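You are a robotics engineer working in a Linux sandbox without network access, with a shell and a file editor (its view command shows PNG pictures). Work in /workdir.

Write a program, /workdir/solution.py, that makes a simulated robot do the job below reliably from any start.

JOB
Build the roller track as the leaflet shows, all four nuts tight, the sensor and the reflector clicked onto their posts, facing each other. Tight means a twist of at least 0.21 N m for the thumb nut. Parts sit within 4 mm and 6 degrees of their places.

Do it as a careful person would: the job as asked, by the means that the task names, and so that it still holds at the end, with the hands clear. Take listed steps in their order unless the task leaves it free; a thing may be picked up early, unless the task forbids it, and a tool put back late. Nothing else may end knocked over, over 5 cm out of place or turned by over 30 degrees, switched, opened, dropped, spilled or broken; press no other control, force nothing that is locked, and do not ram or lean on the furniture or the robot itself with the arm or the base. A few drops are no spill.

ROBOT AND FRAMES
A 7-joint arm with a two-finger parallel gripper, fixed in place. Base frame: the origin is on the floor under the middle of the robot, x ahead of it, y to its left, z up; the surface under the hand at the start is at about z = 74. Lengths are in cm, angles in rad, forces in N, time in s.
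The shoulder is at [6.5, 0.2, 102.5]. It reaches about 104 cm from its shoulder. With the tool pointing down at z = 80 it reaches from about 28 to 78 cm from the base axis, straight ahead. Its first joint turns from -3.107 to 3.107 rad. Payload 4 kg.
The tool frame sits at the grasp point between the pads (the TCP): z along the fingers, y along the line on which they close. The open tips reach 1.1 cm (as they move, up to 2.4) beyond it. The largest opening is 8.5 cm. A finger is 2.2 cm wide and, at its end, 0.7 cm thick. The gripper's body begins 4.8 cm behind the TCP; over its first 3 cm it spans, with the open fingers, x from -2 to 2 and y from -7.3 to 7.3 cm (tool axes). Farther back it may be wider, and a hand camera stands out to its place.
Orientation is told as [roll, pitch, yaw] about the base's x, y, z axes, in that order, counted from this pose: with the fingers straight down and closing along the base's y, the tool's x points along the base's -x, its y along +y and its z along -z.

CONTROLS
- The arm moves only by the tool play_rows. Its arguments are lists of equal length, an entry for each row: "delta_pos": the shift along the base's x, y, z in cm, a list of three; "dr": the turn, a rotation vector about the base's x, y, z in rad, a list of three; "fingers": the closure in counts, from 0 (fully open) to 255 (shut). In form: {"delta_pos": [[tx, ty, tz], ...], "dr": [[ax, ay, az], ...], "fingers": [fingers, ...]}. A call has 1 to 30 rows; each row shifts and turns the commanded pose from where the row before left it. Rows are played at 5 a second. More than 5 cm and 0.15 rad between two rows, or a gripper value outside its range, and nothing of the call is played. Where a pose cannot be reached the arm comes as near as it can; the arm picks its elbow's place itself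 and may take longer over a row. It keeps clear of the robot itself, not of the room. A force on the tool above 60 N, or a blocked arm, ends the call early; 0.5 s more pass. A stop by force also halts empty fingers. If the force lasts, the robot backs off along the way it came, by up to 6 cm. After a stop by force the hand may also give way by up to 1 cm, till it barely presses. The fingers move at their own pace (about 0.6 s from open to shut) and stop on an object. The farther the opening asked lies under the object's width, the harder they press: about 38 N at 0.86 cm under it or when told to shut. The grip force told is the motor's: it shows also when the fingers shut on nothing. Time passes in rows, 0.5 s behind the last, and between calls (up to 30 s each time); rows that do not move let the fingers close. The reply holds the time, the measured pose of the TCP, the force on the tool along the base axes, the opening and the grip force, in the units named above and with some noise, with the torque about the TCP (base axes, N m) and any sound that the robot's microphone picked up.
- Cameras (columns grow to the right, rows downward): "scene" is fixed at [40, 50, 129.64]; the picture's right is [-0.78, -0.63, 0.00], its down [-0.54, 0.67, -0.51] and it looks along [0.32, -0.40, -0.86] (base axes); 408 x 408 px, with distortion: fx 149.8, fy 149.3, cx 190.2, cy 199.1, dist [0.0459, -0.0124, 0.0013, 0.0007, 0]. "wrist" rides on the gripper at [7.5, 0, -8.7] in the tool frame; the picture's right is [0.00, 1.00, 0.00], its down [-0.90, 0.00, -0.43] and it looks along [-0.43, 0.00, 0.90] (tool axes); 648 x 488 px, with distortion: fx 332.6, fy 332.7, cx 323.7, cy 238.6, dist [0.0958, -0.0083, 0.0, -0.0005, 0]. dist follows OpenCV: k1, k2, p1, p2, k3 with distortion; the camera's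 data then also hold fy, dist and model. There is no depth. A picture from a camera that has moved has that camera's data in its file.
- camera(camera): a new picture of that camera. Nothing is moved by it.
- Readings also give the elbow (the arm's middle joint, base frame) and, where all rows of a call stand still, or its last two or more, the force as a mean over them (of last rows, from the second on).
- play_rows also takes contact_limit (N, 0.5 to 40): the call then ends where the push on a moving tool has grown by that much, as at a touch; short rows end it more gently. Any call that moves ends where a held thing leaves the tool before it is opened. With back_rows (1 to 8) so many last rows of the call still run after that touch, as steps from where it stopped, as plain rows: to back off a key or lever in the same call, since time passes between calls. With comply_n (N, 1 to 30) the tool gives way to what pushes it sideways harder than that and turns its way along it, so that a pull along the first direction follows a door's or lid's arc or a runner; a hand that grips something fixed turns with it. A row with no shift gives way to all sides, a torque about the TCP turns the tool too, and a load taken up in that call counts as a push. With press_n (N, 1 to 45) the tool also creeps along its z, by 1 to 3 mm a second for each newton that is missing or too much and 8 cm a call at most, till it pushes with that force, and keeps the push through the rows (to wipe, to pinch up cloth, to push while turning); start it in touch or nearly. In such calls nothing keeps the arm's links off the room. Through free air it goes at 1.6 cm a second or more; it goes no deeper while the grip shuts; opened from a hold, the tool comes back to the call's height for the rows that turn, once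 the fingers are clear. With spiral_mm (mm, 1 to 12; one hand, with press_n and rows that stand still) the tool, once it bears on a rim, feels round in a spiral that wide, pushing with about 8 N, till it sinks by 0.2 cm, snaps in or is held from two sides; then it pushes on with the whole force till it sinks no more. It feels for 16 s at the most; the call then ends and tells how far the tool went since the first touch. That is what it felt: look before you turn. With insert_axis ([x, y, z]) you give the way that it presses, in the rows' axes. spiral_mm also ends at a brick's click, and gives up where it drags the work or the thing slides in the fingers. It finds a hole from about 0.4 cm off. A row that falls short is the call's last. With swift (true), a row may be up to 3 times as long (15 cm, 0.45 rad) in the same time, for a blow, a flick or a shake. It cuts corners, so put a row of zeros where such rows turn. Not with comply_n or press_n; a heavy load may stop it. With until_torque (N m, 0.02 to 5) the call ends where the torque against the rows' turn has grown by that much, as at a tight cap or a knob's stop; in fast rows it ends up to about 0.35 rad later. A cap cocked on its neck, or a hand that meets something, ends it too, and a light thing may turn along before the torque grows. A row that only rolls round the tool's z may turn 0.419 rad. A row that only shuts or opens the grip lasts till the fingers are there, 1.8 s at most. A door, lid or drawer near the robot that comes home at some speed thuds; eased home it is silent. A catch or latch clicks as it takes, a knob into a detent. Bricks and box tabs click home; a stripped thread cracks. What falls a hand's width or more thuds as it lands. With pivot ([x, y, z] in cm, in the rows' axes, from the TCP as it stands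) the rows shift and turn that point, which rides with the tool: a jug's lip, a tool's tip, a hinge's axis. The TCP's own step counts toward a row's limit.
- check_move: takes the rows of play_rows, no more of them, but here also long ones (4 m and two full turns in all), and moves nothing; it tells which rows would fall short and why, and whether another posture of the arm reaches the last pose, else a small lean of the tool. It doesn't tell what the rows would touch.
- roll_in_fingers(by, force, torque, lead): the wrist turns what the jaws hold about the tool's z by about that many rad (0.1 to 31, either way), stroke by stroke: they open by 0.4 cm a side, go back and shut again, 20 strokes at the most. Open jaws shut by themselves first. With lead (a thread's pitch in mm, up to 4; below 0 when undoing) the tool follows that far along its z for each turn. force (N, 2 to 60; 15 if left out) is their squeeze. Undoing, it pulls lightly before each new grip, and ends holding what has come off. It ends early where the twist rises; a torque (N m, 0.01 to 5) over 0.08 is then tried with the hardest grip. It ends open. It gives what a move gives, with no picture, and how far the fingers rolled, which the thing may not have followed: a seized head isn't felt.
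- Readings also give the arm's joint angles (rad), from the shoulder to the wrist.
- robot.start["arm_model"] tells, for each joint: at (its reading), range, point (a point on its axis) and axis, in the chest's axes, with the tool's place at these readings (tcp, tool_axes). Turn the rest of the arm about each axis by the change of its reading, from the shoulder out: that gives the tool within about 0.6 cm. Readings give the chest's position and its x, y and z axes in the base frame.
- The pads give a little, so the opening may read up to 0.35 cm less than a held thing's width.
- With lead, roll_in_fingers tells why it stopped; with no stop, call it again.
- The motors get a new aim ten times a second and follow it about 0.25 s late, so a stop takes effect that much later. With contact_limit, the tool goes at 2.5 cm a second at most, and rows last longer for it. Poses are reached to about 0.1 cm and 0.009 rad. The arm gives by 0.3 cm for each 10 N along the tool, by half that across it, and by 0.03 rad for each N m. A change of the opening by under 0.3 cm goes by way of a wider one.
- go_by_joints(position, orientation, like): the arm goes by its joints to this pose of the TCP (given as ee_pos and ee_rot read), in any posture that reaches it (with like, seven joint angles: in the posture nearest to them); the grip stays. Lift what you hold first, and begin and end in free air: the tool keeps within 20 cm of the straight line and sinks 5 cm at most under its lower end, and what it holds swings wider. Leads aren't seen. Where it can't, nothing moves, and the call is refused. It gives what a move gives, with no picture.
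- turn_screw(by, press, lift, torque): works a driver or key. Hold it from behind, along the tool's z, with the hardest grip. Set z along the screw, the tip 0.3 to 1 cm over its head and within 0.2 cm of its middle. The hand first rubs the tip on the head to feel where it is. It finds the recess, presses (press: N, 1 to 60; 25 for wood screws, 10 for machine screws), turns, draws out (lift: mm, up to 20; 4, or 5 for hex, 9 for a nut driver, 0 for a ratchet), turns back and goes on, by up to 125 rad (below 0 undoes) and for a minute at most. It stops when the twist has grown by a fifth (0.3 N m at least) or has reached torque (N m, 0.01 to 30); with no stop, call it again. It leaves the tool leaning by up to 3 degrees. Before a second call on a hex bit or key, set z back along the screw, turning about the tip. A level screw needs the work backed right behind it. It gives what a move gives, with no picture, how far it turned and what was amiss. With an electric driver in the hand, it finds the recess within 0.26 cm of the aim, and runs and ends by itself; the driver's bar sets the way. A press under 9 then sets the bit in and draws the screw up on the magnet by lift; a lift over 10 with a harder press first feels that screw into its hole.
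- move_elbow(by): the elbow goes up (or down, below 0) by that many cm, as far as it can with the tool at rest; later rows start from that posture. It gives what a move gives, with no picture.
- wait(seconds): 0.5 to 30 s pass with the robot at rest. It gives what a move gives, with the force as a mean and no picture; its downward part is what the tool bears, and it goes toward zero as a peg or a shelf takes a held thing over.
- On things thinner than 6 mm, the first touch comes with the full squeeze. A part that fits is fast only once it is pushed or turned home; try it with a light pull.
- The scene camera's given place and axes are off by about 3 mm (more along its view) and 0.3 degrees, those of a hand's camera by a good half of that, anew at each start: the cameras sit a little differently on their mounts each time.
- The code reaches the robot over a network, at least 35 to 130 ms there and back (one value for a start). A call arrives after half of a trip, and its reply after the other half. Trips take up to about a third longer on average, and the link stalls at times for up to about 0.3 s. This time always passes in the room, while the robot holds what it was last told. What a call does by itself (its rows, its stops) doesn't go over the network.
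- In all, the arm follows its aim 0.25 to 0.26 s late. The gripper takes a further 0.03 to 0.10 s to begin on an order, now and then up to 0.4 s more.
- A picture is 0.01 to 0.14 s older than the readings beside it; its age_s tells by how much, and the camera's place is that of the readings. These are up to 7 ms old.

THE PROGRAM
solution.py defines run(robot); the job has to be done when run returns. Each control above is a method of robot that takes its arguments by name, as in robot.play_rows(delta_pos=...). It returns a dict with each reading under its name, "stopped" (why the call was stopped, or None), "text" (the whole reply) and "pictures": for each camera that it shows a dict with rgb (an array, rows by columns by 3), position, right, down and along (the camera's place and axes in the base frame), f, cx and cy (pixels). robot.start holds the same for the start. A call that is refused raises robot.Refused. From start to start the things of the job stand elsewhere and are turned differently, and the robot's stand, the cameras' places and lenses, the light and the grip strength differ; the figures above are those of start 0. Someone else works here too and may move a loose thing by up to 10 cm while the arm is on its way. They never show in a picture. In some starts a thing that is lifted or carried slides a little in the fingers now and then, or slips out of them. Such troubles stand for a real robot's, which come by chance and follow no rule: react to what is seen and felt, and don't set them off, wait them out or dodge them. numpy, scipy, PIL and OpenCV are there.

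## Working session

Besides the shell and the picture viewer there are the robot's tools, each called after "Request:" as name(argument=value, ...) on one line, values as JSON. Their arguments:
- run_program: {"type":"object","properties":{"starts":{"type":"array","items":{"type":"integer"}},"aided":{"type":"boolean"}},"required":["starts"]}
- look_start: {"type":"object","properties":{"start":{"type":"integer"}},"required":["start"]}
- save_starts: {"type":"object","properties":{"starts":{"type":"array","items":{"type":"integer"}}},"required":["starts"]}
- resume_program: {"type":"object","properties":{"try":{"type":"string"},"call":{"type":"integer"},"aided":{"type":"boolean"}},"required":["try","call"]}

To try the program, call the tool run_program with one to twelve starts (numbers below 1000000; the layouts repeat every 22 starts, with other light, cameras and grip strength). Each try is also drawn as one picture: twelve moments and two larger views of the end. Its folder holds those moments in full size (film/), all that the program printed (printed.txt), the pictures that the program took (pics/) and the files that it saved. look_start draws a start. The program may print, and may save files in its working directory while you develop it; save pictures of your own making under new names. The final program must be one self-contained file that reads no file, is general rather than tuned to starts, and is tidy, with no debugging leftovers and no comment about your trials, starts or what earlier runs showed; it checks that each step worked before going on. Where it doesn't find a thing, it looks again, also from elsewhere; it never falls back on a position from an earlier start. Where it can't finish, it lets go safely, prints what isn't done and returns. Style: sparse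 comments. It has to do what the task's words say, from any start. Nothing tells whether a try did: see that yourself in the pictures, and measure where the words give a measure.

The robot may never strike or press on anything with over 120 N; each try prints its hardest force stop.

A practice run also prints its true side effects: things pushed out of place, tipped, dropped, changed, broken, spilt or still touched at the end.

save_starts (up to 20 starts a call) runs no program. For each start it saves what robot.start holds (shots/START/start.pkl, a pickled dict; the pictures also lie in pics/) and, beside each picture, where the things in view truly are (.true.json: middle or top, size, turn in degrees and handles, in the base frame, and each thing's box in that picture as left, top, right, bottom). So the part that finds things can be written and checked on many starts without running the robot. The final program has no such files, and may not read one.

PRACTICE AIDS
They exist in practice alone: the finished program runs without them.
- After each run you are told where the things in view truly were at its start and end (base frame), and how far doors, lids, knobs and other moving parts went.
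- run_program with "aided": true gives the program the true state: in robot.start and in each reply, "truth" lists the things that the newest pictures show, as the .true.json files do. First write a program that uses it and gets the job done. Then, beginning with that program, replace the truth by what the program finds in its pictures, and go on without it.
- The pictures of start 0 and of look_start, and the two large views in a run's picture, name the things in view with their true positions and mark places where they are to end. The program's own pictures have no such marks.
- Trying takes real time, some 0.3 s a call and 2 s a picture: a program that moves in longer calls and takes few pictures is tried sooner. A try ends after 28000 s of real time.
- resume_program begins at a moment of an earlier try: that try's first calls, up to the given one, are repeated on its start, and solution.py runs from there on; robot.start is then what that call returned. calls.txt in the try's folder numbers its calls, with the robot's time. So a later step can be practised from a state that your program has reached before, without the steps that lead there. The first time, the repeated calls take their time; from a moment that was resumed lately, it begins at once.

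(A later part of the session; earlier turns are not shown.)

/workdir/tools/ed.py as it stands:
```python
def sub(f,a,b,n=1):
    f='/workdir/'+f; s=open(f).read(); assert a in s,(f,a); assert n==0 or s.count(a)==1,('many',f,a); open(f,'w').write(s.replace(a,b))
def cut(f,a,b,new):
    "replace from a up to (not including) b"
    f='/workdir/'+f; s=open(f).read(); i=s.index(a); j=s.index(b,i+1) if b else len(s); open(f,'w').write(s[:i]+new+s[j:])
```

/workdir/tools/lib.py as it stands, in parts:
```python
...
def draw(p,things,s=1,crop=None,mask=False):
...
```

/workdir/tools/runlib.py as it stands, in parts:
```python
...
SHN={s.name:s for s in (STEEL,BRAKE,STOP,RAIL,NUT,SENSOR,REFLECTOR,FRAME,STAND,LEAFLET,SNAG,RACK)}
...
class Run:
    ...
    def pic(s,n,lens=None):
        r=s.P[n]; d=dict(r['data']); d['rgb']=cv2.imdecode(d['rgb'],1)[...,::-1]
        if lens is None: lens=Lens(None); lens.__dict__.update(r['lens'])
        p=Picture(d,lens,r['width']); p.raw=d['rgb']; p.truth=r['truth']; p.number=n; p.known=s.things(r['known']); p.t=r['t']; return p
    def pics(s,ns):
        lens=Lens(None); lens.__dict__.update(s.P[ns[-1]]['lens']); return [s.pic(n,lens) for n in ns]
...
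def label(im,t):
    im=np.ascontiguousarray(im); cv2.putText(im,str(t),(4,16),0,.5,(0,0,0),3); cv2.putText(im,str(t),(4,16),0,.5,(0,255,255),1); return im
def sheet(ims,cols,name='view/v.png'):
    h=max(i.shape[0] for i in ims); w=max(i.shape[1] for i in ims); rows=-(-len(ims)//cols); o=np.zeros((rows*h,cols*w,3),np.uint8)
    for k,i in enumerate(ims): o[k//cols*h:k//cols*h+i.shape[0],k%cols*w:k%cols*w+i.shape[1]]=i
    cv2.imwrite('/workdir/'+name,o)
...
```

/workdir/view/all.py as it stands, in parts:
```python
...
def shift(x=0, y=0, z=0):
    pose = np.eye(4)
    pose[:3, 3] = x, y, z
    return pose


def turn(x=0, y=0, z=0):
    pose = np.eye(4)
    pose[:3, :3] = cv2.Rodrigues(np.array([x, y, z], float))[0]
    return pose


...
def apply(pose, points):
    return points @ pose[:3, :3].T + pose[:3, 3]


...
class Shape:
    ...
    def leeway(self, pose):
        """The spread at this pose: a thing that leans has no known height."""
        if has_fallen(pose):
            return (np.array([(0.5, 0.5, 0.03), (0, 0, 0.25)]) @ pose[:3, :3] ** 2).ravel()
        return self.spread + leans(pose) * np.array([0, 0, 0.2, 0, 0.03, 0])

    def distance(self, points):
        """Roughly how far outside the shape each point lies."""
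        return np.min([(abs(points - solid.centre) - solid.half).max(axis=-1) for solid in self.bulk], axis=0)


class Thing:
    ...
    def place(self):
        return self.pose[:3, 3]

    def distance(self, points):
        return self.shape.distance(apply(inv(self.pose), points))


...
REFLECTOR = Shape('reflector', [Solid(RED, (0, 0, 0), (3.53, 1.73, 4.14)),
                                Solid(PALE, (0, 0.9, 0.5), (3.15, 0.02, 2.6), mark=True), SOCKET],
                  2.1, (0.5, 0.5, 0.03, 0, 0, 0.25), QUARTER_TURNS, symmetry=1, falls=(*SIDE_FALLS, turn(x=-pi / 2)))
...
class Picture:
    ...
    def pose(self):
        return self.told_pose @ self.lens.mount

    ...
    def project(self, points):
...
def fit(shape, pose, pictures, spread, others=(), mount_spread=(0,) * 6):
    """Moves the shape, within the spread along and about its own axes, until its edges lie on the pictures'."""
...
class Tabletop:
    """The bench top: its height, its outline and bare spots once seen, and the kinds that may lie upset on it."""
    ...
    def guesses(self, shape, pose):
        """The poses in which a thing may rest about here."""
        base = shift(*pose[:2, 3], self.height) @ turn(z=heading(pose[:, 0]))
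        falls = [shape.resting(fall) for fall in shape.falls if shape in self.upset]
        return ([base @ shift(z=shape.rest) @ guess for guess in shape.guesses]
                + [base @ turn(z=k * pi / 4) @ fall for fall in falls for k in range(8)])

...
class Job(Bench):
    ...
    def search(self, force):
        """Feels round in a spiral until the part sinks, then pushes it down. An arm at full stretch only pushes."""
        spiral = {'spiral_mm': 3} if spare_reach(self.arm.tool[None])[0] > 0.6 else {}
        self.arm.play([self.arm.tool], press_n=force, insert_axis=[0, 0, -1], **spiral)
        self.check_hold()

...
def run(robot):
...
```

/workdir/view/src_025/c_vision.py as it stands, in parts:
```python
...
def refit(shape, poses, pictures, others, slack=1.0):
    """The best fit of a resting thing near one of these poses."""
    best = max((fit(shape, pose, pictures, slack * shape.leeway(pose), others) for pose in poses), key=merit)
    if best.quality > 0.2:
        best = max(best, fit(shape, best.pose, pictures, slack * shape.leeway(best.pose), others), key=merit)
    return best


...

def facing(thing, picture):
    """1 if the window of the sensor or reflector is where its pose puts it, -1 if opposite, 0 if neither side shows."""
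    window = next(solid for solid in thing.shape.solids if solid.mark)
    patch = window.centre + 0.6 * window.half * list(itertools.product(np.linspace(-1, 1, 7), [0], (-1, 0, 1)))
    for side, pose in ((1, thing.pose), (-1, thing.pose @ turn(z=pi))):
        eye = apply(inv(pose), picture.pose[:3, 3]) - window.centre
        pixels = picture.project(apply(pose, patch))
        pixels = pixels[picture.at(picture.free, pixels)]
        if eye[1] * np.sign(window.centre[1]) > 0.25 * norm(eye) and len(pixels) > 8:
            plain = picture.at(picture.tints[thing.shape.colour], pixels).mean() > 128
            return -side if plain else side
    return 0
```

```bash
cd /workdir && awk '/DROP reflector/{f=1} f' runs/025_start5/log.txt | grep -vE "play_rows.*j3/7 \S+ \S+ +$|  pic " | head -50 | cut -c1-240; echo; awk '/nut 3$/{f=1} f' runs/025_start12/log.txt | grep -E ">|!!" | head -12 | cut -c1-200;  echo; awk '/nut 3$/{f=1} f' runs/025_start21/log.txt | grep -E ">|!!|thumb" | head -32 | cut -c1-200
```

```text
 1256.1 DROP reflector T 3.0 from [50.1, 52.8, 76.1] hand [52.7, 46.7, 89.4] [('reflector', [40.7, 64.9, 74.9], 122.0, 90, 'F', [-62.6, -26.8, 0.9])]
 1256.1 !! travel the reflector slipped out of the fingers
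 1296.3 > inspect q0.00 MOVED
 1320.6 > inspect reflector q0.83 [40.69, 64.85, 74.89] yaw 122 err [-0.01, -0.05, -0.01] yaw 122.0 tilt 90
 1327.5   fit pick reflector pic [204] q 0.85 [40.65, 64.86, 74.89] moved [0.03, 0.0, 0.03] [-0.0, -0.007, 0.0] err [-0.05, -0.04, -0.01] yaw 122.0 tilt 90
 1332.3 > pick cost 8.2 opening 5.0 hold [-0.75, -0.0, 2.51] [71.81, 76.62, -0.29, -0.49, 2.6]
 1345.1    .599 move_elbo  {'by': 20} [42.28, 54.16, 80.49] F [0.7, 0.2, -0.5] Mz 0.02 w 3.61 j3/7 0.923 -1.731  
 1345.1   fit gauge reflector pic [205] q 0.81 [43.94, 53.98, 78.45] moved [0.03, -0.02, -0.07] [0.002, -0.001, 0.001] err [-0.06, 0.08, -0.05] yaw -97.0 tilt 179
 1348.2    .602 play_rows [-0.0, -0.01, -1.95, 10] {'contact_limit': 3} [42.41, 54.33, 78.12] F [-0.7, 0.5, 0.6] Mz 0.01 w 3.61 j3/7 0.915 -1.759 stopped in row 8: TOUCH 
 1350.7 > put_down [44.0, 54.0, 76.07]
 1370.2 > inspect reflector q0.63 [44.09, 54.1, 76.11] yaw 82 err [-0.01, -0.0, 0.01] yaw -98.0 tilt 180
 1374.7   fit pick reflector pic [210] q 0.64 [44.14, 54.1, 76.11] moved [0.01, -0.05, -0.0] [0.0, 0.0, 0.01] err [0.04, 0.0, 0.01] yaw -98.0 tilt 180
 1380.0 > pick cost 0.2 opening 5.0 hold [0.06, -0.0, 2.24] [66.16, 78.41, 0.0, -0.0, 2.04]
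 1390.1   fit gauge reflector pic [211] q 0.52 [54.11, 1.45, 85.66] moved [0.03, -0.07, -0.06] [0.02, -0.0, 0.0] err [-0.09, 0.05, -0.04] yaw 89.0 tilt 180
 1390.1   fit align frame pic [211] q 0.35 [66.54, 1.93, 74.0] moved [-0.03, -0.07, 0.0] [0.0, 0.0, -0.0] err [-0.06, 0.03, 0.0] yaw -91.0 tilt 0
 1392.5    .622 play_rows [0.0, 0.0, -1.27, 7] {'contact_limit': 4} [54.17, 1.54, 86.32] F [0.0, 0.2, 0.0] Mz 0.0 w 3.62 j3/7 0.557 0.3 stopped in row 5: TOUCH 
 1409.7    .623 play_rows [0.0, 0.0, 0.0, 1] {'press_n': 20, 'insert_axis': [0, 0, -1], 'spiral_mm': 3} [53.81, 1.53, 86.34] F [0.6, -3.0, 9.0] Mz -0.03 w 3.62 j3/7 0.531 0.255  {'the tool went since the first touch': [-0.34, 0.0, 0.0]}
 1409.7 > click_on False gap 1.21 
 1411.5   fit gauge reflector pic [212] q 0.52 [53.95, 1.7, 85.07] moved [0.0, -0.06, -0.09] [0.007, -0.0, 0.0] err [-0.05, 0.0, -0.03] yaw 90.0 tilt 179
 1411.5   fit align frame pic [212] q 0.32 [66.53, 1.93, 74.0] moved [-0.03, -0.08, 0.0] [0.0, 0.0, 0.0] err [-0.07, 0.03, 0.0] yaw -91.0 tilt 0
 1416.2    .630 play_rows [0.04, 0.04, -1.37, 7] {'contact_limit': 4} [54.2, 1.59, 86.37] F [0.0, 0.5, -0.3] Mz 0.01 w 3.62 j3/7 0.513 0.274 stopped in row 5: TOUCH 
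 1433.4    .631 play_rows [0.0, 0.0, 0.0, 1] {'press_n': 20, 'insert_axis': [0, 0, -1], 'spiral_mm': 3} [53.87, 1.49, 86.32] F [0.7, -2.2, 7.9] Mz 0.01 w 3.62 j3/7 0.489 0.239  {'the tool went since the first touch': [-0.33, -0.08, 0.0]}
 1433.4 > click_on False gap 1.19 
 1435.2   fit gauge reflector pic [213] q 0.53 [54.01, 1.93, 85.08] moved [0.0, -0.06, -0.08] [-0.002, -0.0, 0.0] err [-0.09, 0.03, -0.02] yaw 90.0 tilt 178
 1435.2   fit align frame pic [213] q 0.34 [66.57, 1.94, 74.0] moved [-0.03, -0.04, 0.0] [0.0, 0.0, -0.0] err [-0.03, 0.04, 0.0] yaw -91.0 tilt 0
 1438.6    .636 play_rows [-0.04, -0.04, -1.24, 7] {'contact_limit': 4} [54.23, 1.52, 86.33] F [1.1, 0.6, 1.0] Mz -0.03 w 3.62 j3/7 0.471 0.258 stopped in row 5: TOUCH 
 1455.8    .637 play_rows [0.0, 0.0, 0.0, 1] {'press_n': 20, 'insert_axis': [0, 0, -1], 'spiral_mm': 3} [53.85, 1.54, 86.34] F [0.7, -1.3, 8.9] Mz -0.03 w 3.62 j3/7 0.452 0.211  {'the tool went since the first touch': [-0.39, 0.03, 0.0]}
 1455.8 > click_on False gap 1.21 
 1457.6   fit gauge reflector pic [214] q 0.52 [54.06, 1.74, 85.28] moved [0.0, 0.02, 0.05] [-0.044, 0.0, 0.0] err [-0.04, 0.04, 0.08] yaw 90.0 tilt 178
 1457.6   fit align frame pic [214] q 0.33 [66.58, 1.94, 74.0] moved [-0.04, -0.03, 0.0] [0.0, 0.0, 0.0] err [-0.02, 0.04, 0.0] yaw -91.0 tilt 0
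 1460.0    .641 play_rows [-0.01, -0.04, -1.36, 7] {'contact_limit': 4} [54.08, 1.58, 86.34] F [-1.8, 0.1, 0.4] Mz 0.01 w 3.62 j3/7 0.44 0.232 stopped in row 5: TOUCH 
 1477.2    .642 play_rows [0.0, 0.0, 0.0, 1] {'press_n': 20, 'insert_axis': [0, 0, -1], 'spiral_mm': 3} [53.8, 1.56, 86.32] F [0.7, -1.9, 9.3] Mz 0.0 w 3.62 j3/7 0.421 0.194  {'the tool went since the first touch': [-0.34, -0.02, -0.01]}
 1477.2 > click_on False gap 1.2 
 1477.2 !! mount it does not go into its place
 1488.9   fit gauge reflector pic [215] q 0.61 [44.07, 53.96, 78.26] moved [0.01, -0.15, -0.21] [0.044, -0.0, -0.0] err [0.17, -0.04, -0.24] yaw -98.0 tilt 179
 1492.6    .648 play_rows [-0.01, 0.03, -2.0, 10] {'contact_limit': 3} [44.1, 54.12, 78.36] F [0.0, 0.2, 0.8] Mz 0.02 w 3.62 j3/7 -0.258 1.908 stopped in row 7: TOUCH 
 1495.3 > put_down [44.14, 54.1, 76.11]
 1527.2   fit measure_frame frame pic [216, 217, 218, 219] q 0.41 [66.6, 1.89, 74.0] moved [0.01, -0.01, 0.0] [0.0, 0.0, 0.0] err [-0.0, -0.01, 0.0] yaw -91.0 tilt 0
 1552.2 > inspect reflector q0.63 [44.14, 54.13, 76.11] yaw 82 err [0.04, 0.03, 0.01] yaw -98.0 tilt 180
 1556.9   fit pick reflector pic [224] q 0.65 [44.14, 54.16, 76.11] moved [0.02, 0.0, -0.0] [0.0, 0.0, -0.003] err [0.04, 0.06, 0.01] yaw -98.0 tilt 180
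 1563.6 > pick cost 0.2 opening 5.0 hold [-0.01, -0.0, 2.31] [66.22, 78.41, 0.0, -0.0, 2.05]
 1573.6   fit gauge reflector pic [225] q 0.52 [54.08, 1.43, 85.61] moved [0.03, -0.1, -0.08] [0.023, -0.001, 0.001] err [-0.12, 0.03, -0.09] yaw 89.0 tilt 180
 1573.6   fit align frame pic [225] q 0.33 [66.52, 1.93, 74.0] moved [-0.03, -0.08, 0.0] [0.0, 0.0, -0.0] err [-0.08, 0.03, 0.0] yaw -91.0 tilt 0
 1576.0    .681 play_rows [0.04, 0.01, -1.27, 7] {'contact_limit': 4} [54.23, 1.52, 86.4] F [-0.2, -0.2, 0.4] Mz -0.01 w 3.61 j3/7 0.635 0.347 stopped in row 5: TOUCH 
 1593.2    .682 play_rows [0.0, 0.0, 0.0, 1] {'press_n': 20, 'insert_axis': [0, 0, -1], 'spiral_mm': 3} [53.92, 1.48, 86.39] F [0.7, -3.1, 9.7] Mz -0.06 w 3.61 j3/7 0.6 0.309  {'the tool went since the first touch': [-0.36, -0.04, 0.0]}
 1593.2 > click_on False gap 1.2 
 1595.0   fit gauge reflector pic [226] q 0.53 [54.07, 1.8, 85.24] moved [0.01, 0.01, 0.03] [-0.042, 0.001, 0.001] err [-0.03, 0.0, 0.04] yaw 90.0 tilt 178
 1595.0   fit align frame pic [226] q 0.33 [66.58, 1.93, 74.0] moved [-0.04, -0.01, 0.0] [0.0, 0.0, 0.0] err [-0.02, 0.03, 0.0] yaw -91.0 tilt 0
 1597.6    .686 play_rows [0.02, 0.01, -1.37, 7] {'contact_limit': 4} [54.14, 1.59, 86.42] F [0.0, 0.5, 0.9] Mz 0.02 w 3.61 j3/7 0.585 0.337 stopped in row 4: TOUCH 
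 1614.7    .687 play_rows [0.0, 0.0, 0.0, 1] {'press_n': 20, 'insert_axis': [0, 0, -1], 'spiral_mm': 3} [53.85, 1.52, 86.39] F [0.7, -1.9, 9.2] Mz 0.0 w 3.61 j3/7 0.559 0.291  {'the tool went since the first touch': [-0.31, -0.07, -0.01]}

  893.5 > verify ======== nut 3
  915.0 > inspect thumb nut q0.60 [67.8, 19.99, 74.85] yaw -135 err [0.0, -0.01, -0.05] yaw 106.0 tilt 180
  915.0 !! mount no way was found to grip the thumb nut
  953.5 > inspect thumb nut q0.59 [67.8, 19.98, 74.86] yaw -133 err [-0.0, -0.02, -0.04] yaw 106.0 tilt 180
  953.5 !! mount no way was found to grip the thumb nut
 1018.6 > inspect thumb nut q0.59 [67.78, 19.98, 74.84] yaw 47 err [-0.02, -0.02, -0.06] yaw 106.0 tilt 180
 1018.6 !! mount no way was found to grip the thumb nut
 1058.3 > inspect thumb nut q0.58 [67.79, 19.98, 74.86] yaw 47 err [-0.01, -0.02, -0.04] yaw 106.0 tilt 180
 1058.3 !! mount no way was found to grip the thumb nut
 1097.7 > inspect thumb nut q0.58 [67.81, 19.97, 74.87] yaw -177 err [0.01, -0.03, -0.03] yaw 106.0 tilt 180
 1097.7 !! mount no way was found to grip the thumb nut
 1164.4 > inspect thumb nut q0.59 [67.8, 19.98, 74.85] yaw 48 err [-0.0, -0.02, -0.05] yaw 106.0 tilt 180

  775.8 > verify ======== nut 3
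  804.3 > survey 
  804.3 !! mount no thumb nut is in sight
  841.6 > survey 
  841.6 !! mount no thumb nut is in sight
  904.2 > survey 
  904.2 !! mount no thumb nut is in sight
  939.7 > survey 
  939.7 !! mount no thumb nut is in sight
  976.5 > survey 
          thumb nut q0.36 [72.75, 23.81, 75.34] yaw 92 err [3.25, 10.31, -7.76] yaw -98.0 tilt 0
 1017.8 > inspect q0.00 MOVED
 1017.8 !! mount no thumb nut is in sight
 1072.9 > survey 
 1072.9 !! mount no thumb nut is in sight
 1111.0 > survey 
          thumb nut q0.36 [66.63, 31.14, 74.87] yaw -90 err [15.23, -2.46, -8.23] yaw -142.0 tilt 0
 1152.8 > inspect thumb nut q0.39 [66.67, 30.75, 74.87] yaw 45 err [-2.93, -2.75, -8.23] yaw -98.0 tilt 0
 1152.8 !! mount no way was found to grip the thumb nut
 1185.6 > inspect q0.00 MOVED
 1218.5 > inspect thumb nut q0.43 [72.71, 21.32, 75.34] yaw 88 err [3.21, 7.82, -7.76] yaw -98.0 tilt 0
 1225.0   fit pick thumb nut pic [190] q 0.08 [72.62, 21.34, 75.34] moved [0.02, 0.0, -0.09] [-0.0, 0.004, -0.0] err [3.12, 7.84, -7.76] yaw -98.0 tilt 0
 1225.0 !! pick the thumb nut is not where it was
 1230.5 > inspect reflector q0.94 [44.95, 48.24, 76.1] yaw 97 err [-0.05, 0.14, 0.0] yaw 97.0 tilt 0
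 1244.2 > pick cost 0.6 opening 5.0 hold [-0.12, -0.0, 2.32] [62.01, 78.41, 0.0, -0.0, 2.37]
 1246.6 !! travel the reflector slipped out of the fingers
 1274.3 > inspect reflector q0.96 [45.23, 48.6, 76.1] yaw 98 err [0.03, 0.1, 0.0] yaw 98.0 tilt 0
 1285.2 > pick cost 0.6 opening 5.0 hold [-0.03, -0.0, 2.35] [62.46, 78.41, 0.0, -0.0, 2.38]
 1297.4 > click_on True gap 0.01 snap
 1302.3 > verify ======== reflector
 1312.8 > inspect light sensor q0.68 [43.36, 62.22, 76.1] yaw 117 err [-0.04, 0.08, -0.0] yaw 116.0 tilt 0
 1323.7 > pick cost 0.5 opening 4.4 hold [-0.1, 0.36, 2.3] [72.19, 78.46, 0.08, -0.05, 1.01]
```

```bash
cd /workdir/tools && grep -n "  pic " ../runs/025_start21/log.txt | awk '$2>776 && $2<805' | tr -s ' ' | tr '\n' ';'; OMP_NUM_THREADS=1 python - <<'E'
from runlib import *
ims=[]
def crop(run,k,c,h):
    R=Run(run); p=R.pic(k); c=p.project(np.array(c,float)).astype(int)
    im=cv2.copyMakeBorder(np.uint8(p.raw[...,::-1]),h,h,h,h,0)[max(c[1],0):c[1]+2*h,max(c[0],0):c[0]+2*h]
    if im.size: ims.append(label(cv2.resize(im,(300,300),interpolation=cv2.INTER_CUBIC),'%s %d'%(run[-3:],k)))
for k in range(200,205): crop('025_start5',k,(40.7,64.9,74.9),70)
for k in range(206,211): crop('025_start5',k,(44.1,54.1,76.1),70)
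R=Run('025_start21'); N=[k for k,r in enumerate(R.P) if 776<r['t']<805]
for k in N:
    c=R.pic(k).project(np.array((33.8,60.4,75.4)))
    if 0<c[0]<648 and 0<c[1]<488: crop('025_start21',k,(33.8,60.4,75.4),70)
sheet(ims,5)
E
```

```text
528: 780.6 pic 102;530: 783.9 pic 103;532: 787.2 pic 104;534: 790.5 pic 105;536: 793.1 pic 106;538: 796.8 pic 107;540: 800.5 pic 108;542: 804.3 pic 109;
```

View /workdir/view/v.png

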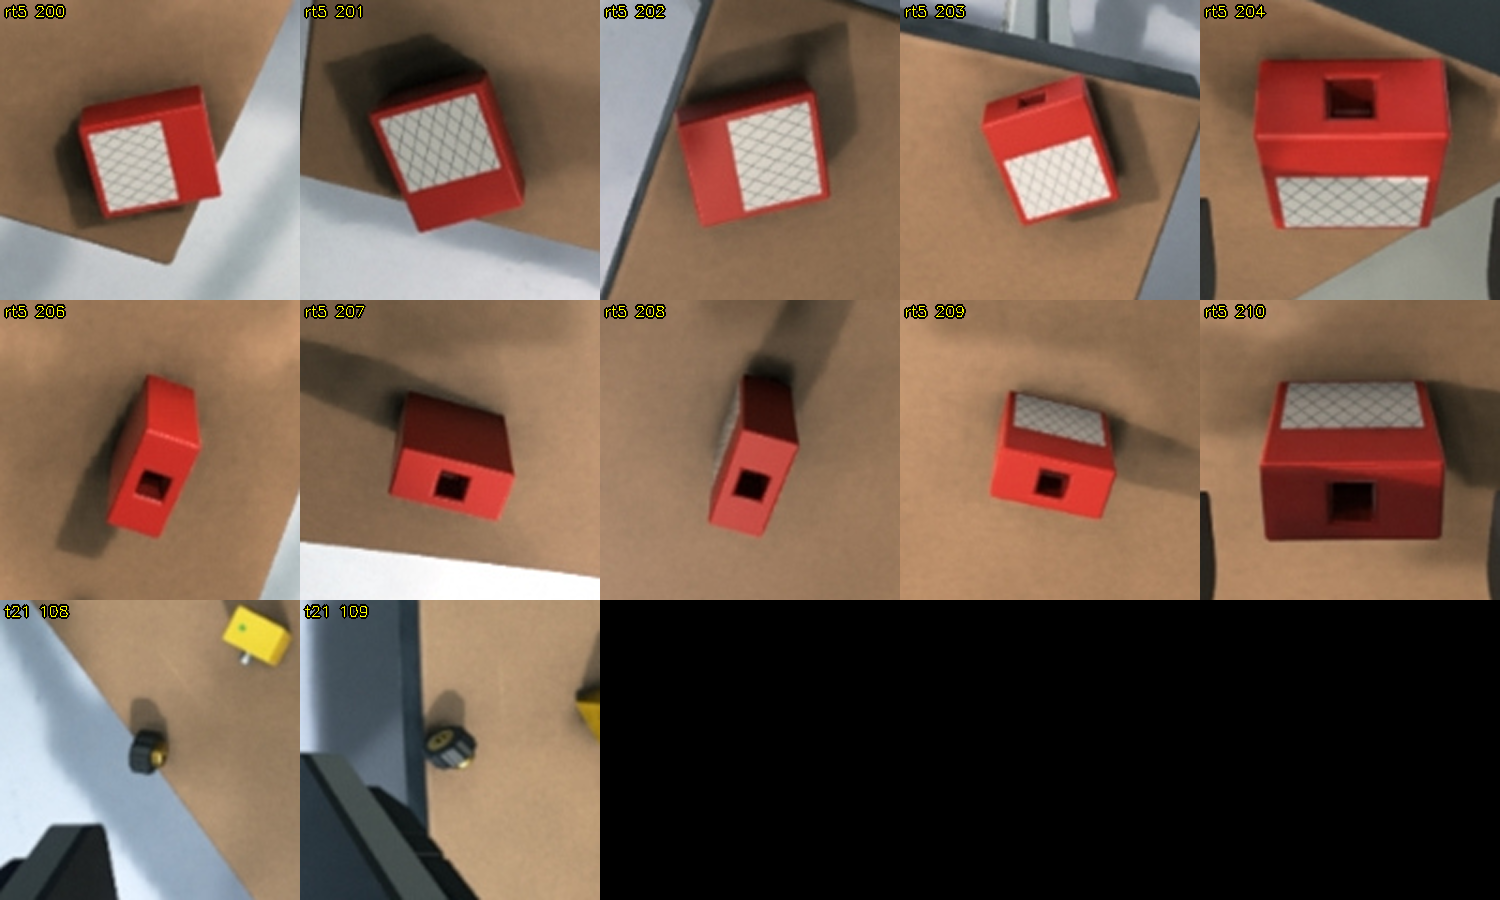

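```bash
cd /workdir/tools && OMP_NUM_THREADS=1 python - <<'E'
from runlib import *
R=Run('025_start5'); T=Tabletop(74.); T.upset={REFLECTOR}; ims=[]
for ns,c in (([200,201,202,203],(40.7,64.9,75)),([206,207,208,209],(44.1,54.1,76))):
    P=R.pics(ns)
    F=sorted((fit(REFLECTOR,g,P,REFLECTOR.leeway(g)) for g in T.guesses(REFLECTOR,shift(*c))),key=lambda t:-t.quality)
    for t in F[:6]: print('%.2f'%t.quality,t.pose[2,:3].round(1),t.pose[:3,2].round(1),t.place.round(2))
    print()
    a=F[0]; b=next(t for t in F if t.pose[:3,2]@a.pose[:3,2]<-.9 and t.pose[:3,1]@a.pose[:3,1]>.9)
    for t in (a,b):
        for p in P: ims.append(cv2.resize(draw(p,[t],3,crop=15),(330,330)))
sheet(ims,4)
E
```

```text
0.83 [ 0. -1.  0.] [-0.9 -0.5  0. ] [40.69 64.85 74.88]
0.82 [-0. -1.  0.] [-0.9 -0.5  0. ] [40.69 64.85 74.88]
0.71 [ 0. -1.  0.] [0.9 0.5 0. ] [40.69 64.85 74.88]
0.71 [-0. -1.  0.] [0.8 0.5 0. ] [40.69 64.85 74.88]
0.70 [-0.  1.  0.] [0.9 0.5 0. ] [40.71 64.86 74.88]
0.70 [0. 1. 0.] [0.9 0.5 0. ] [40.71 64.86 74.89]

0.74 [0. 0. 1.] [0. 0. 1.] [44.1 54.1 76.1]
0.70 [ 0.  0. -1.] [-0.  0. -1.] [44.1  54.11 76.08]
0.68 [0. 0. 1.] [0. 0. 1.] [44.1 54.1 76.1]
0.68 [-0.  0. -1.] [-0.  0. -1.] [44.09 54.11 76.08]
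0.58 [ 0.  0. -1.] [ 0. -0. -1.] [44.1  54.1  76.08]
0.57 [-0.  0. -1.] [ 0. -0. -1.] [44.1  54.1  76.08]
```

View /workdir/view/v.png

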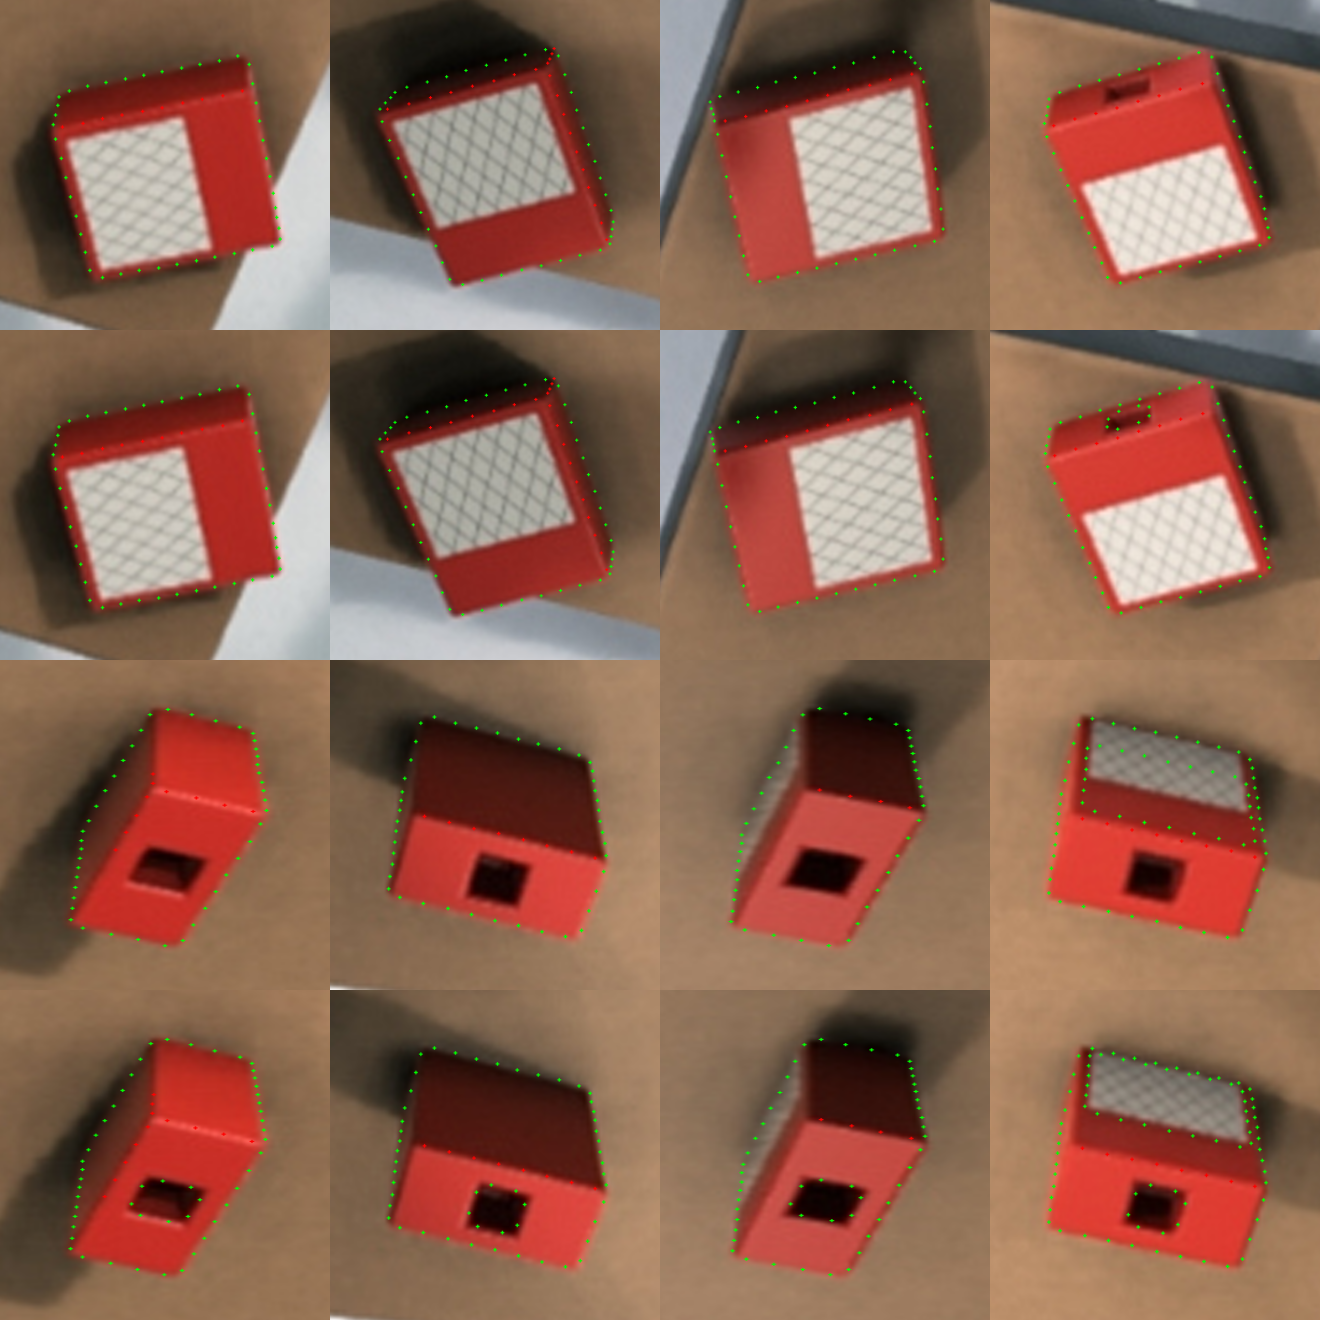

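```bash
cd /workdir/tools && python - <<'E'
from ed import *
sub('src/c_vision.py','''def facing(thing, picture):''','''def mottle(shape, pose, picture):
    """How much the colour varies within the faces and the marks of a box in this pose."""
    body, *marks = shape.solids
    shown = body.normals @ apply(inv(pose), picture.pose[:3, 3]) > body.levels
    patches = [body.corners[face] for face in (body.corners @ body.normals.T > body.levels - 0.01).T[shown]]
    patches += [mark.corners for mark in marks if shown[np.argmax(body.normals @ mark.centre - body.levels)]]
    labels = np.zeros(picture.free.shape, np.uint8)
    for label, corners in enumerate(patches, 1):
        cv2.fillConvexPoly(labels, cv2.convexHull(np.int32(picture.project(apply(pose, corners)).round())), label)
    labels *= picture.free & (cv2.erode(labels, np.ones((5, 5))) > 0)
    return sum(np.log(np.maximum(picture.rgb[labels == label], 0) + 20).var(axis=0).sum() * (labels == label).sum()
               for label in np.unique(labels) if label)


def right_way_round(thing, pictures):
    """Of the four poses in which a box has the same outline, the one that best explains its colours."""
    poses = [thing.pose @ turn(*pi * axis) for axis in (0 * X, X, Y, Z)]
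    pose = min(poses, key=lambda pose: sum(mottle(thing.shape, pose, picture) for picture in pictures))
    return Thing(thing.shape, pose, thing.quality)


def facing(thing, picture):''')
E
cat > t_flip.py <<'E'
# which way round: margins of the mottle test on all four-picture inspections of optics
from runlib import *
import re
ims=[]
for d in sorted(sum((glob.glob('/workdir/runs/'+a) for a in sys.argv[1].split(',')),[])):
    R=Run(os.path.basename(d)); L=open(d+'/log.txt').read().splitlines(); pics=[]
    for l in L:
        m=re.search(r'  pic (\d+)',l)
        if m: pics.append(int(m[1]))
        m=re.search(r'> inspect (reflector|light sensor) q([\d.]+) (\[.*?\]).*tilt (\d+)',l)
        if m and len(pics)>=4:
            sh=SHN[m[1]]; c=np.array(eval(m[3])); ns=None
            for k in range(len(pics)-3):
                Z4=[R.P[n]['data']['position'][2] for n in pics[k:k+4]]
                if max(Z4)<98 and np.ptp(Z4)<1.5: ns=pics[k:k+4]
            if ns:
                P=R.pics(ns); T=Tabletop(74.); T.upset={sh}
                t=refit(sh,T.guesses(sh,shift(*c)),P,[o for o in P[0].known if o.distance(c)>1])
                M=np.array([sum(mottle(sh,t.pose@turn(*pi*a),p) for p in P) for a in (0*X,X,Y,Z)])
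                u=right_way_round(t,P)
                print(os.path.basename(d),ns[0],sh.name[:9],'q%.2f'%t.quality,'up',t.pose[2,:3].round(1),'M',(M/M.min()).round(2),'-> up',u.pose[2,:3].round(1),'tilt %.0f true'%np.degrees(np.arccos(np.clip(u.pose[2,2],-1,1))),m[4],flush=True)
                if M.argmin() or np.sort(M)[1]<1.15*M.min():
                    for p in P: ims.append(label(cv2.resize(draw(p,[u],3,crop=12),(200,200)),'%s %d'%(d[-4:],p.number)))
        if '>' in l or '!!' in l: pics=[]
if ims: sheet(ims,8,'view/flip%s.png'%sys.argv[2])
E
(OMP_NUM_THREADS=1 timeout 560 python t_flip.py "023*,024_start13[01]" a > ../view/fa.txt 2>&1 &) ; OMP_NUM_THREADS=1 timeout 560 python t_flip.py "025*" b; sleep 5; cat ../view/fa.txt
```

```text
025_start0 125 reflector q0.85 up [0. 0. 1.] M [1.   1.03 1.15 1.19] -> up [0. 0. 1.] tilt 0 true 0
025_start0 131 reflector q0.67 up [0. 0. 1.] M [1.   1.55 1.54 1.58] -> up [0. 0. 1.] tilt 0 true 0
025_start0 140 light sen q0.63 up [0. 0. 1.] M [1.   1.34 1.37 1.38] -> up [0. 0. 1.] tilt 0 true 0
025_start1 140 reflector q0.69 up [0. 1. 0.] M [1.   4.35 4.26 4.35] -> up [0. 1. 0.] tilt 90 true 90
025_start1 146 reflector q0.66 up [-0.  1.  0.] M [1.   5.   4.97 4.99] -> up [-0.  1.  0.] tilt 90 true 90
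025_start1 152 reflector q0.81 up [0. 0. 1.] M [1.   1.57 1.64 1.64] -> up [0. 0. 1.] tilt 0 true 0
025_start1 186 light sen q0.47 up [0. 1. 0.] M [1.04 1.06 1.07 1.  ] -> up [ 0. -1.  0.] tilt 90 true 90
025_start1 192 light sen q0.51 up [-0.  1.  0.] M [1.   1.05 1.11 1.08] -> up [-0.  1.  0.] tilt 90 true 90
025_start1 198 light sen q0.44 up [ 0.  0. -1.] M [1.39 1.36 1.   1.37] -> up [0. 0. 1.] tilt 0 true 0
025_start10 207 reflector q0.70 up [-0. -1.  0.] M [1.42 1.   1.42 1.31] -> up [-0.  1.  0.] tilt 90 true 90
025_start10 213 reflector q0.66 up [0. 0. 1.] M [1.   1.66 1.55 1.62] -> up [0. 0. 1.] tilt 0 true 0
025_start10 228 light sen q0.56 up [ 1. -0.  0.] M [1.   1.48 1.37 1.3 ] -> up [ 1. -0.  0.] tilt 90 true 90
025_start10 234 light sen q0.65 up [0. 0. 1.] M [1.   1.49 1.6  1.53] -> up [0. 0. 1.] tilt 0 true 0
025_start12 158 reflector q0.74 up [0. 0. 1.] M [1.   1.64 1.59 1.65] -> up [0. 0. 1.] tilt 0 true 0
025_start12 173 light sen q0.64 up [0. 0. 1.] M [1.   1.28 1.37 1.33] -> up [0. 0. 1.] tilt 0 true 0
025_start14 151 reflector q0.84 up [0. 0. 1.] M [1.   2.15 2.2  2.2 ] -> up [0. 0. 1.] tilt 0 true 0
025_start14 166 light sen q0.65 up [0. 0. 1.] M [1.   1.12 1.27 1.26] -> up [0. 0. 1.] tilt 0 true 0
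025_start14 172 light sen q0.62 up [0. 0. 1.] M [1.   1.37 1.4  1.38] -> up [0. 0. 1.] tilt 0 true 0
025_start17 117 reflector q0.65 up [-0. -1.  0.] M [1.31 1.   1.32 1.13] -> up [-0.  1.  0.] tilt 90 true 90
025_start17 123 reflector q0.72 up [ 0. -1.  0.] M [1.11 1.03 1.12 1.  ] -> up [-0.  1.  0.] tilt 90 true 90
025_start17 129 reflector q0.71 up [0. 0. 1.] M [1.   1.7  1.62 1.76] -> up [0. 0. 1.] tilt 0 true 0
025_start17 156 light sen q0.31 up [-1.  0.  0.] M [1.05 1.   1.01 1.05] -> up [-1. -0. -0.] tilt 90 true 90
025_start17 163 light sen q0.29 up [-1. -0.  0.] M [1.02 1.01 1.   1.02] -> up [ 1. -0. -0.] tilt 90 true 90
025_start17 170 light sen q0.35 up [ 0.  0. -1.] M [1.   1.06 1.04 1.04] -> up [ 0.  0. -1.] tilt 180 true 90
025_start17 181 light sen q0.41 up [0. 1. 0.] M [1.1  1.   1.07 1.07] -> up [ 0. -1. -0.] tilt 90 true 90
025_start17 188 light sen q0.40 up [ 0.  0. -1.] M [1.   1.02 1.02 1.02] -> up [ 0.  0. -1.] tilt 180 true 90
025_start17 195 light sen q0.54 up [0. 0. 1.] M [1.02 1.03 1.   1.03] -> up [-0.  0. -1.] tilt 180 true 90
025_start21 193 reflector q0.95 up [0. 0. 1.] M [1.   2.09 2.15 2.21] -> up [0. 0. 1.] tilt 0 true 0
025_start21 203 light sen q0.54 up [ 0.  -1.   0.3] M [1.   2.14 2.17 2.08] -> up [ 0.  -1.   0.3] tilt 72 true 72
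025_start21 214 light sen q0.60 up [ 0.  -1.   0.3] M [1.   2.11 2.13 2.06] -> up [ 0.  -1.   0.3] tilt 72 true 72
025_start21 220 light sen q0.58 up [0. 0. 1.] M [1.   1.33 1.36 1.34] -> up [0. 0. 1.] tilt 0 true 0
025_start3 180 reflector q0.79 up [0. 0. 1.] M [1.   1.3  1.33 1.35] -> up [0. 0. 1.] tilt 0 true 0
025_start3 187 reflector q0.83 up [0. 0. 1.] M [1.   1.73 1.81 1.84] -> up [0. 0. 1.] tilt 0 true 0
025_start3 214 light sen q0.58 up [ 0.5 -0.8 -0. ] M [1.   2.46 2.54 2.34] -> up [ 0.5 -0.8 -0. ] tilt 90 true 90
025_start3 220 light sen q0.61 up [0. 0. 1.] M [1.   1.26 1.28 1.29] -> up [0. 0. 1.] tilt 0 true 0
025_start4 284 reflector q0.88 up [0. 0. 1.] M [1.   1.   1.13 1.18] -> up [ 0.  0. -1.] tilt 180 true 0
025_start4 301 light sen q0.61 up [-1. -0.  0.] M [1.74 2.07 1.99 1.  ] -> up [1. 0. 0.] tilt 90 true 90
025_start4 307 light sen q0.47 up [1. 0. 0.] M [1.   1.34 1.37 1.21] -> up [1. 0. 0.] tilt 90 true 90
025_start4 313 light sen q0.47 up [-0.  0. -1.] M [1.3  1.34 1.   1.31] -> up [0. 0. 1.] tilt 0 true 0
025_start5 200 reflector q0.83 up [-0. -1.  0.] M [3.78 1.   3.77 3.75] -> up [-0.  1.  0.] tilt 90 true 90
025_start5 206 reflector q0.74 up [0. 0. 1.] M [3.38 1.37 1.   3.39] -> up [-0.  0. -1.] tilt 180 true 180
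025_start5 220 reflector q0.74 up [0. 0. 1.] M [3.31 1.39 1.   3.3 ] -> up [-0.  0. -1.] tilt 180 true 180
025_start5 230 reflector q0.73 up [0. 0. 1.] M [3.49 1.44 1.   3.48] -> up [-0.  0. -1.] tilt 180 true 180
025_start5 254 reflector q0.72 up [0. 0. 1.] M [3.27 1.38 1.   3.27] -> up [-0.  0. -1.] tilt 180 true 180
025_start5 264 reflector q0.72 up [0. 0. 1.] M [3.57 1.52 1.   3.57] -> up [-0.  0. -1.] tilt 180 true 180
025_start5 274 reflector q0.72 up [0. 0. 1.] M [3.41 1.49 1.   3.42] -> up [-0.  0. -1.] tilt 180 true 180
025_start5 293 light sen q0.23 up [-1.  0.  0.] M [1.02 1.03 1.02 1.  ] -> up [1. 0. 0.] tilt 90 true 0
025_start5 303 light sen q0.20 up [-1.  0.  0.] M [1.02 1.03 1.02 1.  ] -> up [1. 0. 0.] tilt 90 true 0
025_start5 309 light sen q0.21 up [-1. -0.  0.] M [1.03 1.03 1.01 1.  ] -> up [1. 0. 0.] tilt 90 true 0
025_start5 349 light sen q0.26 up [-1.  0.  0.] M [1.   1.01 1.   1.01] -> up [ 1.  0. -0.] tilt 90 true 0
025_start5 355 light sen q0.20 up [-0.  -1.   0.3] M [1.07 1.09 1.   1.1 ] -> up [ 0.  -1.  -0.3] tilt 108 true 0
025_start5 361 light sen q0.19 up [-1.  0.  0.] M [1.01 1.01 1.   1.02] -> up [ 1.  0. -0.] tilt 90 true 0
025_start7 182 reflector q0.67 up [-0.  1.  0.] M [1.   4.84 4.75 4.84] -> up [-0.  1.  0.] tilt 90 true 90
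025_start7 188 reflector q0.52 up [-0.  0. -1.] M [1.82 1.8  1.   1.72] -> up [0. 0. 1.] tilt 0 true 0
025_start7 204 light sen q0.51 up [-0.5 -0.9 -0. ] M [2.23 2.17 1.   2.23] -> up [ 0.5 -0.9  0. ] tilt 88 true 90
025_start7 213 light sen q0.51 up [-1. -0.  0.] M [1.57 1.85 1.84 1.  ] -> up [1. 0. 0.] tilt 90 true 90
025_start7 217 light sen q0.52 up [-1. -0.  0.] M [1.55 1.8  1.8  1.  ] -> up [1. 0. 0.] tilt 90 true 90
025_start7 223 light sen q0.39 up [ 1. -0.  0.] M [1.26 1.   1.12 1.22] -> up [ 1.  0. -0.] tilt 90 true 90
025_start7 231 light sen q0.45 up [-0.  0. -1.] M [1.33 1.33 1.   1.29] -> up [0. 0. 1.] tilt 0 true 0
025_start8 264 light sen q0.43 up [-1. -0.  0.] M [1.   1.66 1.62 1.38] -> up [-1. -0.  0.] tilt 90 true 90
025_start8 272 light sen q0.63 up [0. 0. 1.] M [1.   1.36 1.47 1.44] -> up [0. 0. 1.] tilt 0 true 0
023_start0 21 reflector q0.65 up [-1. -0.  0.] M [1.   1.71 1.72 1.55] -> up [-1. -0.  0.] tilt 90 true 90
023_start0 27 reflector q0.50 up [-0.  0. -1.] M [1.38 1.42 1.   1.39] -> up [0. 0. 1.] tilt 0 true 0
023_start0 80 reflector q0.71 up [1. 0. 0.] M [1.   1.58 1.51 1.46] -> up [1. 0. 0.] tilt 90 true 90
023_start0 88 reflector q0.49 up [-0.  0. -1.] M [1.5  1.51 1.   1.47] -> up [0. 0. 1.] tilt 0 true 0
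023_start10 31 reflector q0.69 up [-1. -0.  0.] M [1.   2.42 2.47 2.34] -> up [-1. -0.  0.] tilt 90 true 90
023_start10 38 reflector q0.83 up [0. 0. 1.] M [1.57 1.52 1.56 1.  ] -> up [0. 0. 1.] tilt 0 true 0
023_start10 58 light sen q0.56 up [-1. -0.  0.] M [1.   1.38 1.37 1.14] -> up [-1. -0.  0.] tilt 90 true 90
023_start10 64 light sen q0.67 up [0. 0. 1.] M [1.   1.38 1.47 1.41] -> up [0. 0. 1.] tilt 0 true 0
023_start10 90 light sen q0.56 up [ 0.  -1.   0.3] M [1.   2.01 2.08 1.94] -> up [ 0.  -1.   0.3] tilt 72 true 72
023_start10 96 light sen q0.60 up [0. 0. 1.] M [1.   1.49 1.49 1.47] -> up [0. 0. 1.] tilt 0 true 0
023_start16 23 reflector q0.69 up [1. 0. 0.] M [1.88 1.65 1.   1.84] -> up [-1.  0.  0.] tilt 90 true 90
023_start16 29 reflector q0.60 up [-1.  0.  0.] M [1.   1.73 1.69 1.59] -> up [-1.  0.  0.] tilt 90 true 90
023_start16 35 reflector q0.50 up [ 0.  0. -1.] M [1.69 1.69 1.   1.67] -> up [0. 0. 1.] tilt 0 true 0
023_start16 60 reflector q0.70 up [-1.  0.  0.] M [1.   2.13 2.06 2.09] -> up [-1.  0.  0.] tilt 90 true 90
023_start16 66 reflector q0.75 up [0. 0. 1.] M [1.   1.74 1.81 1.77] -> up [0. 0. 1.] tilt 0 true 0
023_start2 31 light sen q0.63 up [ 0.  -1.   0.3] M [1.   2.29 2.36 2.27] -> up [ 0.  -1.   0.3] tilt 73 true 72
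023_start2 37 light sen q0.65 up [0. 0. 1.] M [1.   1.42 1.49 1.44] -> up [0. 0. 1.] tilt 0 true 0
023_start2 89 light sen q0.63 up [ 0.  -1.   0.3] M [1.   2.07 2.09 2.04] -> up [ 0.  -1.   0.3] tilt 72 true 72
023_start2 95 light sen q0.48 up [-0.  0. -1.] M [1.4  1.   1.43 1.44] -> up [-0. -0.  1.] tilt 0 true 0
023_start6 27 reflector q0.68 up [ 1. -0.  0.] M [1.   1.39 1.52 1.49] -> up [ 1. -0.  0.] tilt 90 true 90
023_start6 32 reflector q0.69 up [1. 0. 0.] M [1.   1.24 1.38 1.37] -> up [1. 0. 0.] tilt 90 true 90
023_start6 40 reflector q0.70 up [ 1. -0.  0.] M [1.   1.39 1.47 1.45] -> up [ 1. -0.  0.] tilt 90 true 90
023_start6 45 reflector q0.70 up [1. 0. 0.] M [1.   1.41 1.55 1.5 ] -> up [1. 0. 0.] tilt 90 true 90
023_start6 49 reflector q0.72 up [ 1. -0.  0.] M [1.   1.39 1.51 1.46] -> up [ 1. -0.  0.] tilt 90 true 90
023_start6 56 reflector q0.72 up [0. 0. 1.] M [1.   1.57 1.48 1.57] -> up [0. 0. 1.] tilt 0 true 0
023_start6 104 reflector q0.72 up [-1. -0.  0.] M [1.   2.15 2.2  2.07] -> up [-1. -0.  0.] tilt 90 true 90
023_start6 110 reflector q0.52 up [-0.  0. -1.] M [1.89 1.   1.92 1.81] -> up [-0. -0.  1.] tilt 0 true 0
023_start7 39 light sen q0.52 up [ 1. -0.  0.] M [1.   1.37 1.44 1.28] -> up [ 1. -0.  0.] tilt 90 true 90
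023_start7 45 light sen q0.45 up [ 0.  0. -1.] M [1.29 1.29 1.   1.22] -> up [0. 0. 1.] tilt 0 true 0
023_start9 27 reflector q0.67 up [1. 0. 0.] M [1.   2.13 2.19 2.11] -> up [1. 0. 0.] tilt 90 true 90
023_start9 33 reflector q0.67 up [0. 0. 1.] M [1.   1.45 1.48 1.48] -> up [0. 0. 1.] tilt 0 true 0
024_start130 82 reflector q0.74 up [0. 0. 1.] M [1.   1.5  1.59 1.6 ] -> up [0. 0. 1.] tilt 0 true 0
024_start130 88 reflector q0.59 up [ 1. -0.  0.] M [1.   1.36 1.31 1.33] -> up [ 1. -0.  0.] tilt 90 true 90
024_start130 103 reflector q0.71 up [0. 1. 0.] M [1.   4.07 3.99 4.06] -> up [0. 1. 0.] tilt 90 true 90
024_start130 109 reflector q0.74 up [0. 0. 1.] M [1.   1.54 1.59 1.62] -> up [0. 0. 1.] tilt 0 true 0
024_start131 86 light sen q0.62 up [-0.5 -0.8  0. ] M [1.   2.44 2.5  2.34] -> up [-0.5 -0.8  0. ] tilt 90 true 90
024_start131 97 light sen q0.60 up [-0.5 -0.8 -0. ] M [1.   2.48 2.55 2.37] -> up [-0.5 -0.8 -0. ] tilt 91 true 90
024_start131 103 light sen q0.63 up [-0.5 -0.8 -0. ] M [1.   2.38 2.43 2.3 ] -> up [-0.5 -0.8 -0. ] tilt 91 true 90
024_start131 110 light sen q0.64 up [-0.5 -0.8 -0. ] M [1.   2.3  2.33 2.22] -> up [-0.5 -0.8 -0. ] tilt 90 true 90
024_start131 121 light sen q0.63 up [-0.5 -0.9  0.1] M [1.   1.91 1.93 1.86] -> up [-0.5 -0.9  0.1] tilt 87 true 90
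024_start131 127 light sen q0.57 up [-0.5 -0.8 -0. ] M [1.   2.31 2.37 2.23] -> up [-0.5 -0.8 -0. ] tilt 91 true 90
024_start131 134 light sen q0.54 up [-0.5 -0.8 -0. ] M [1.   2.37 2.42 2.31] -> up [-0.5 -0.8 -0. ] tilt 90 true 90
```

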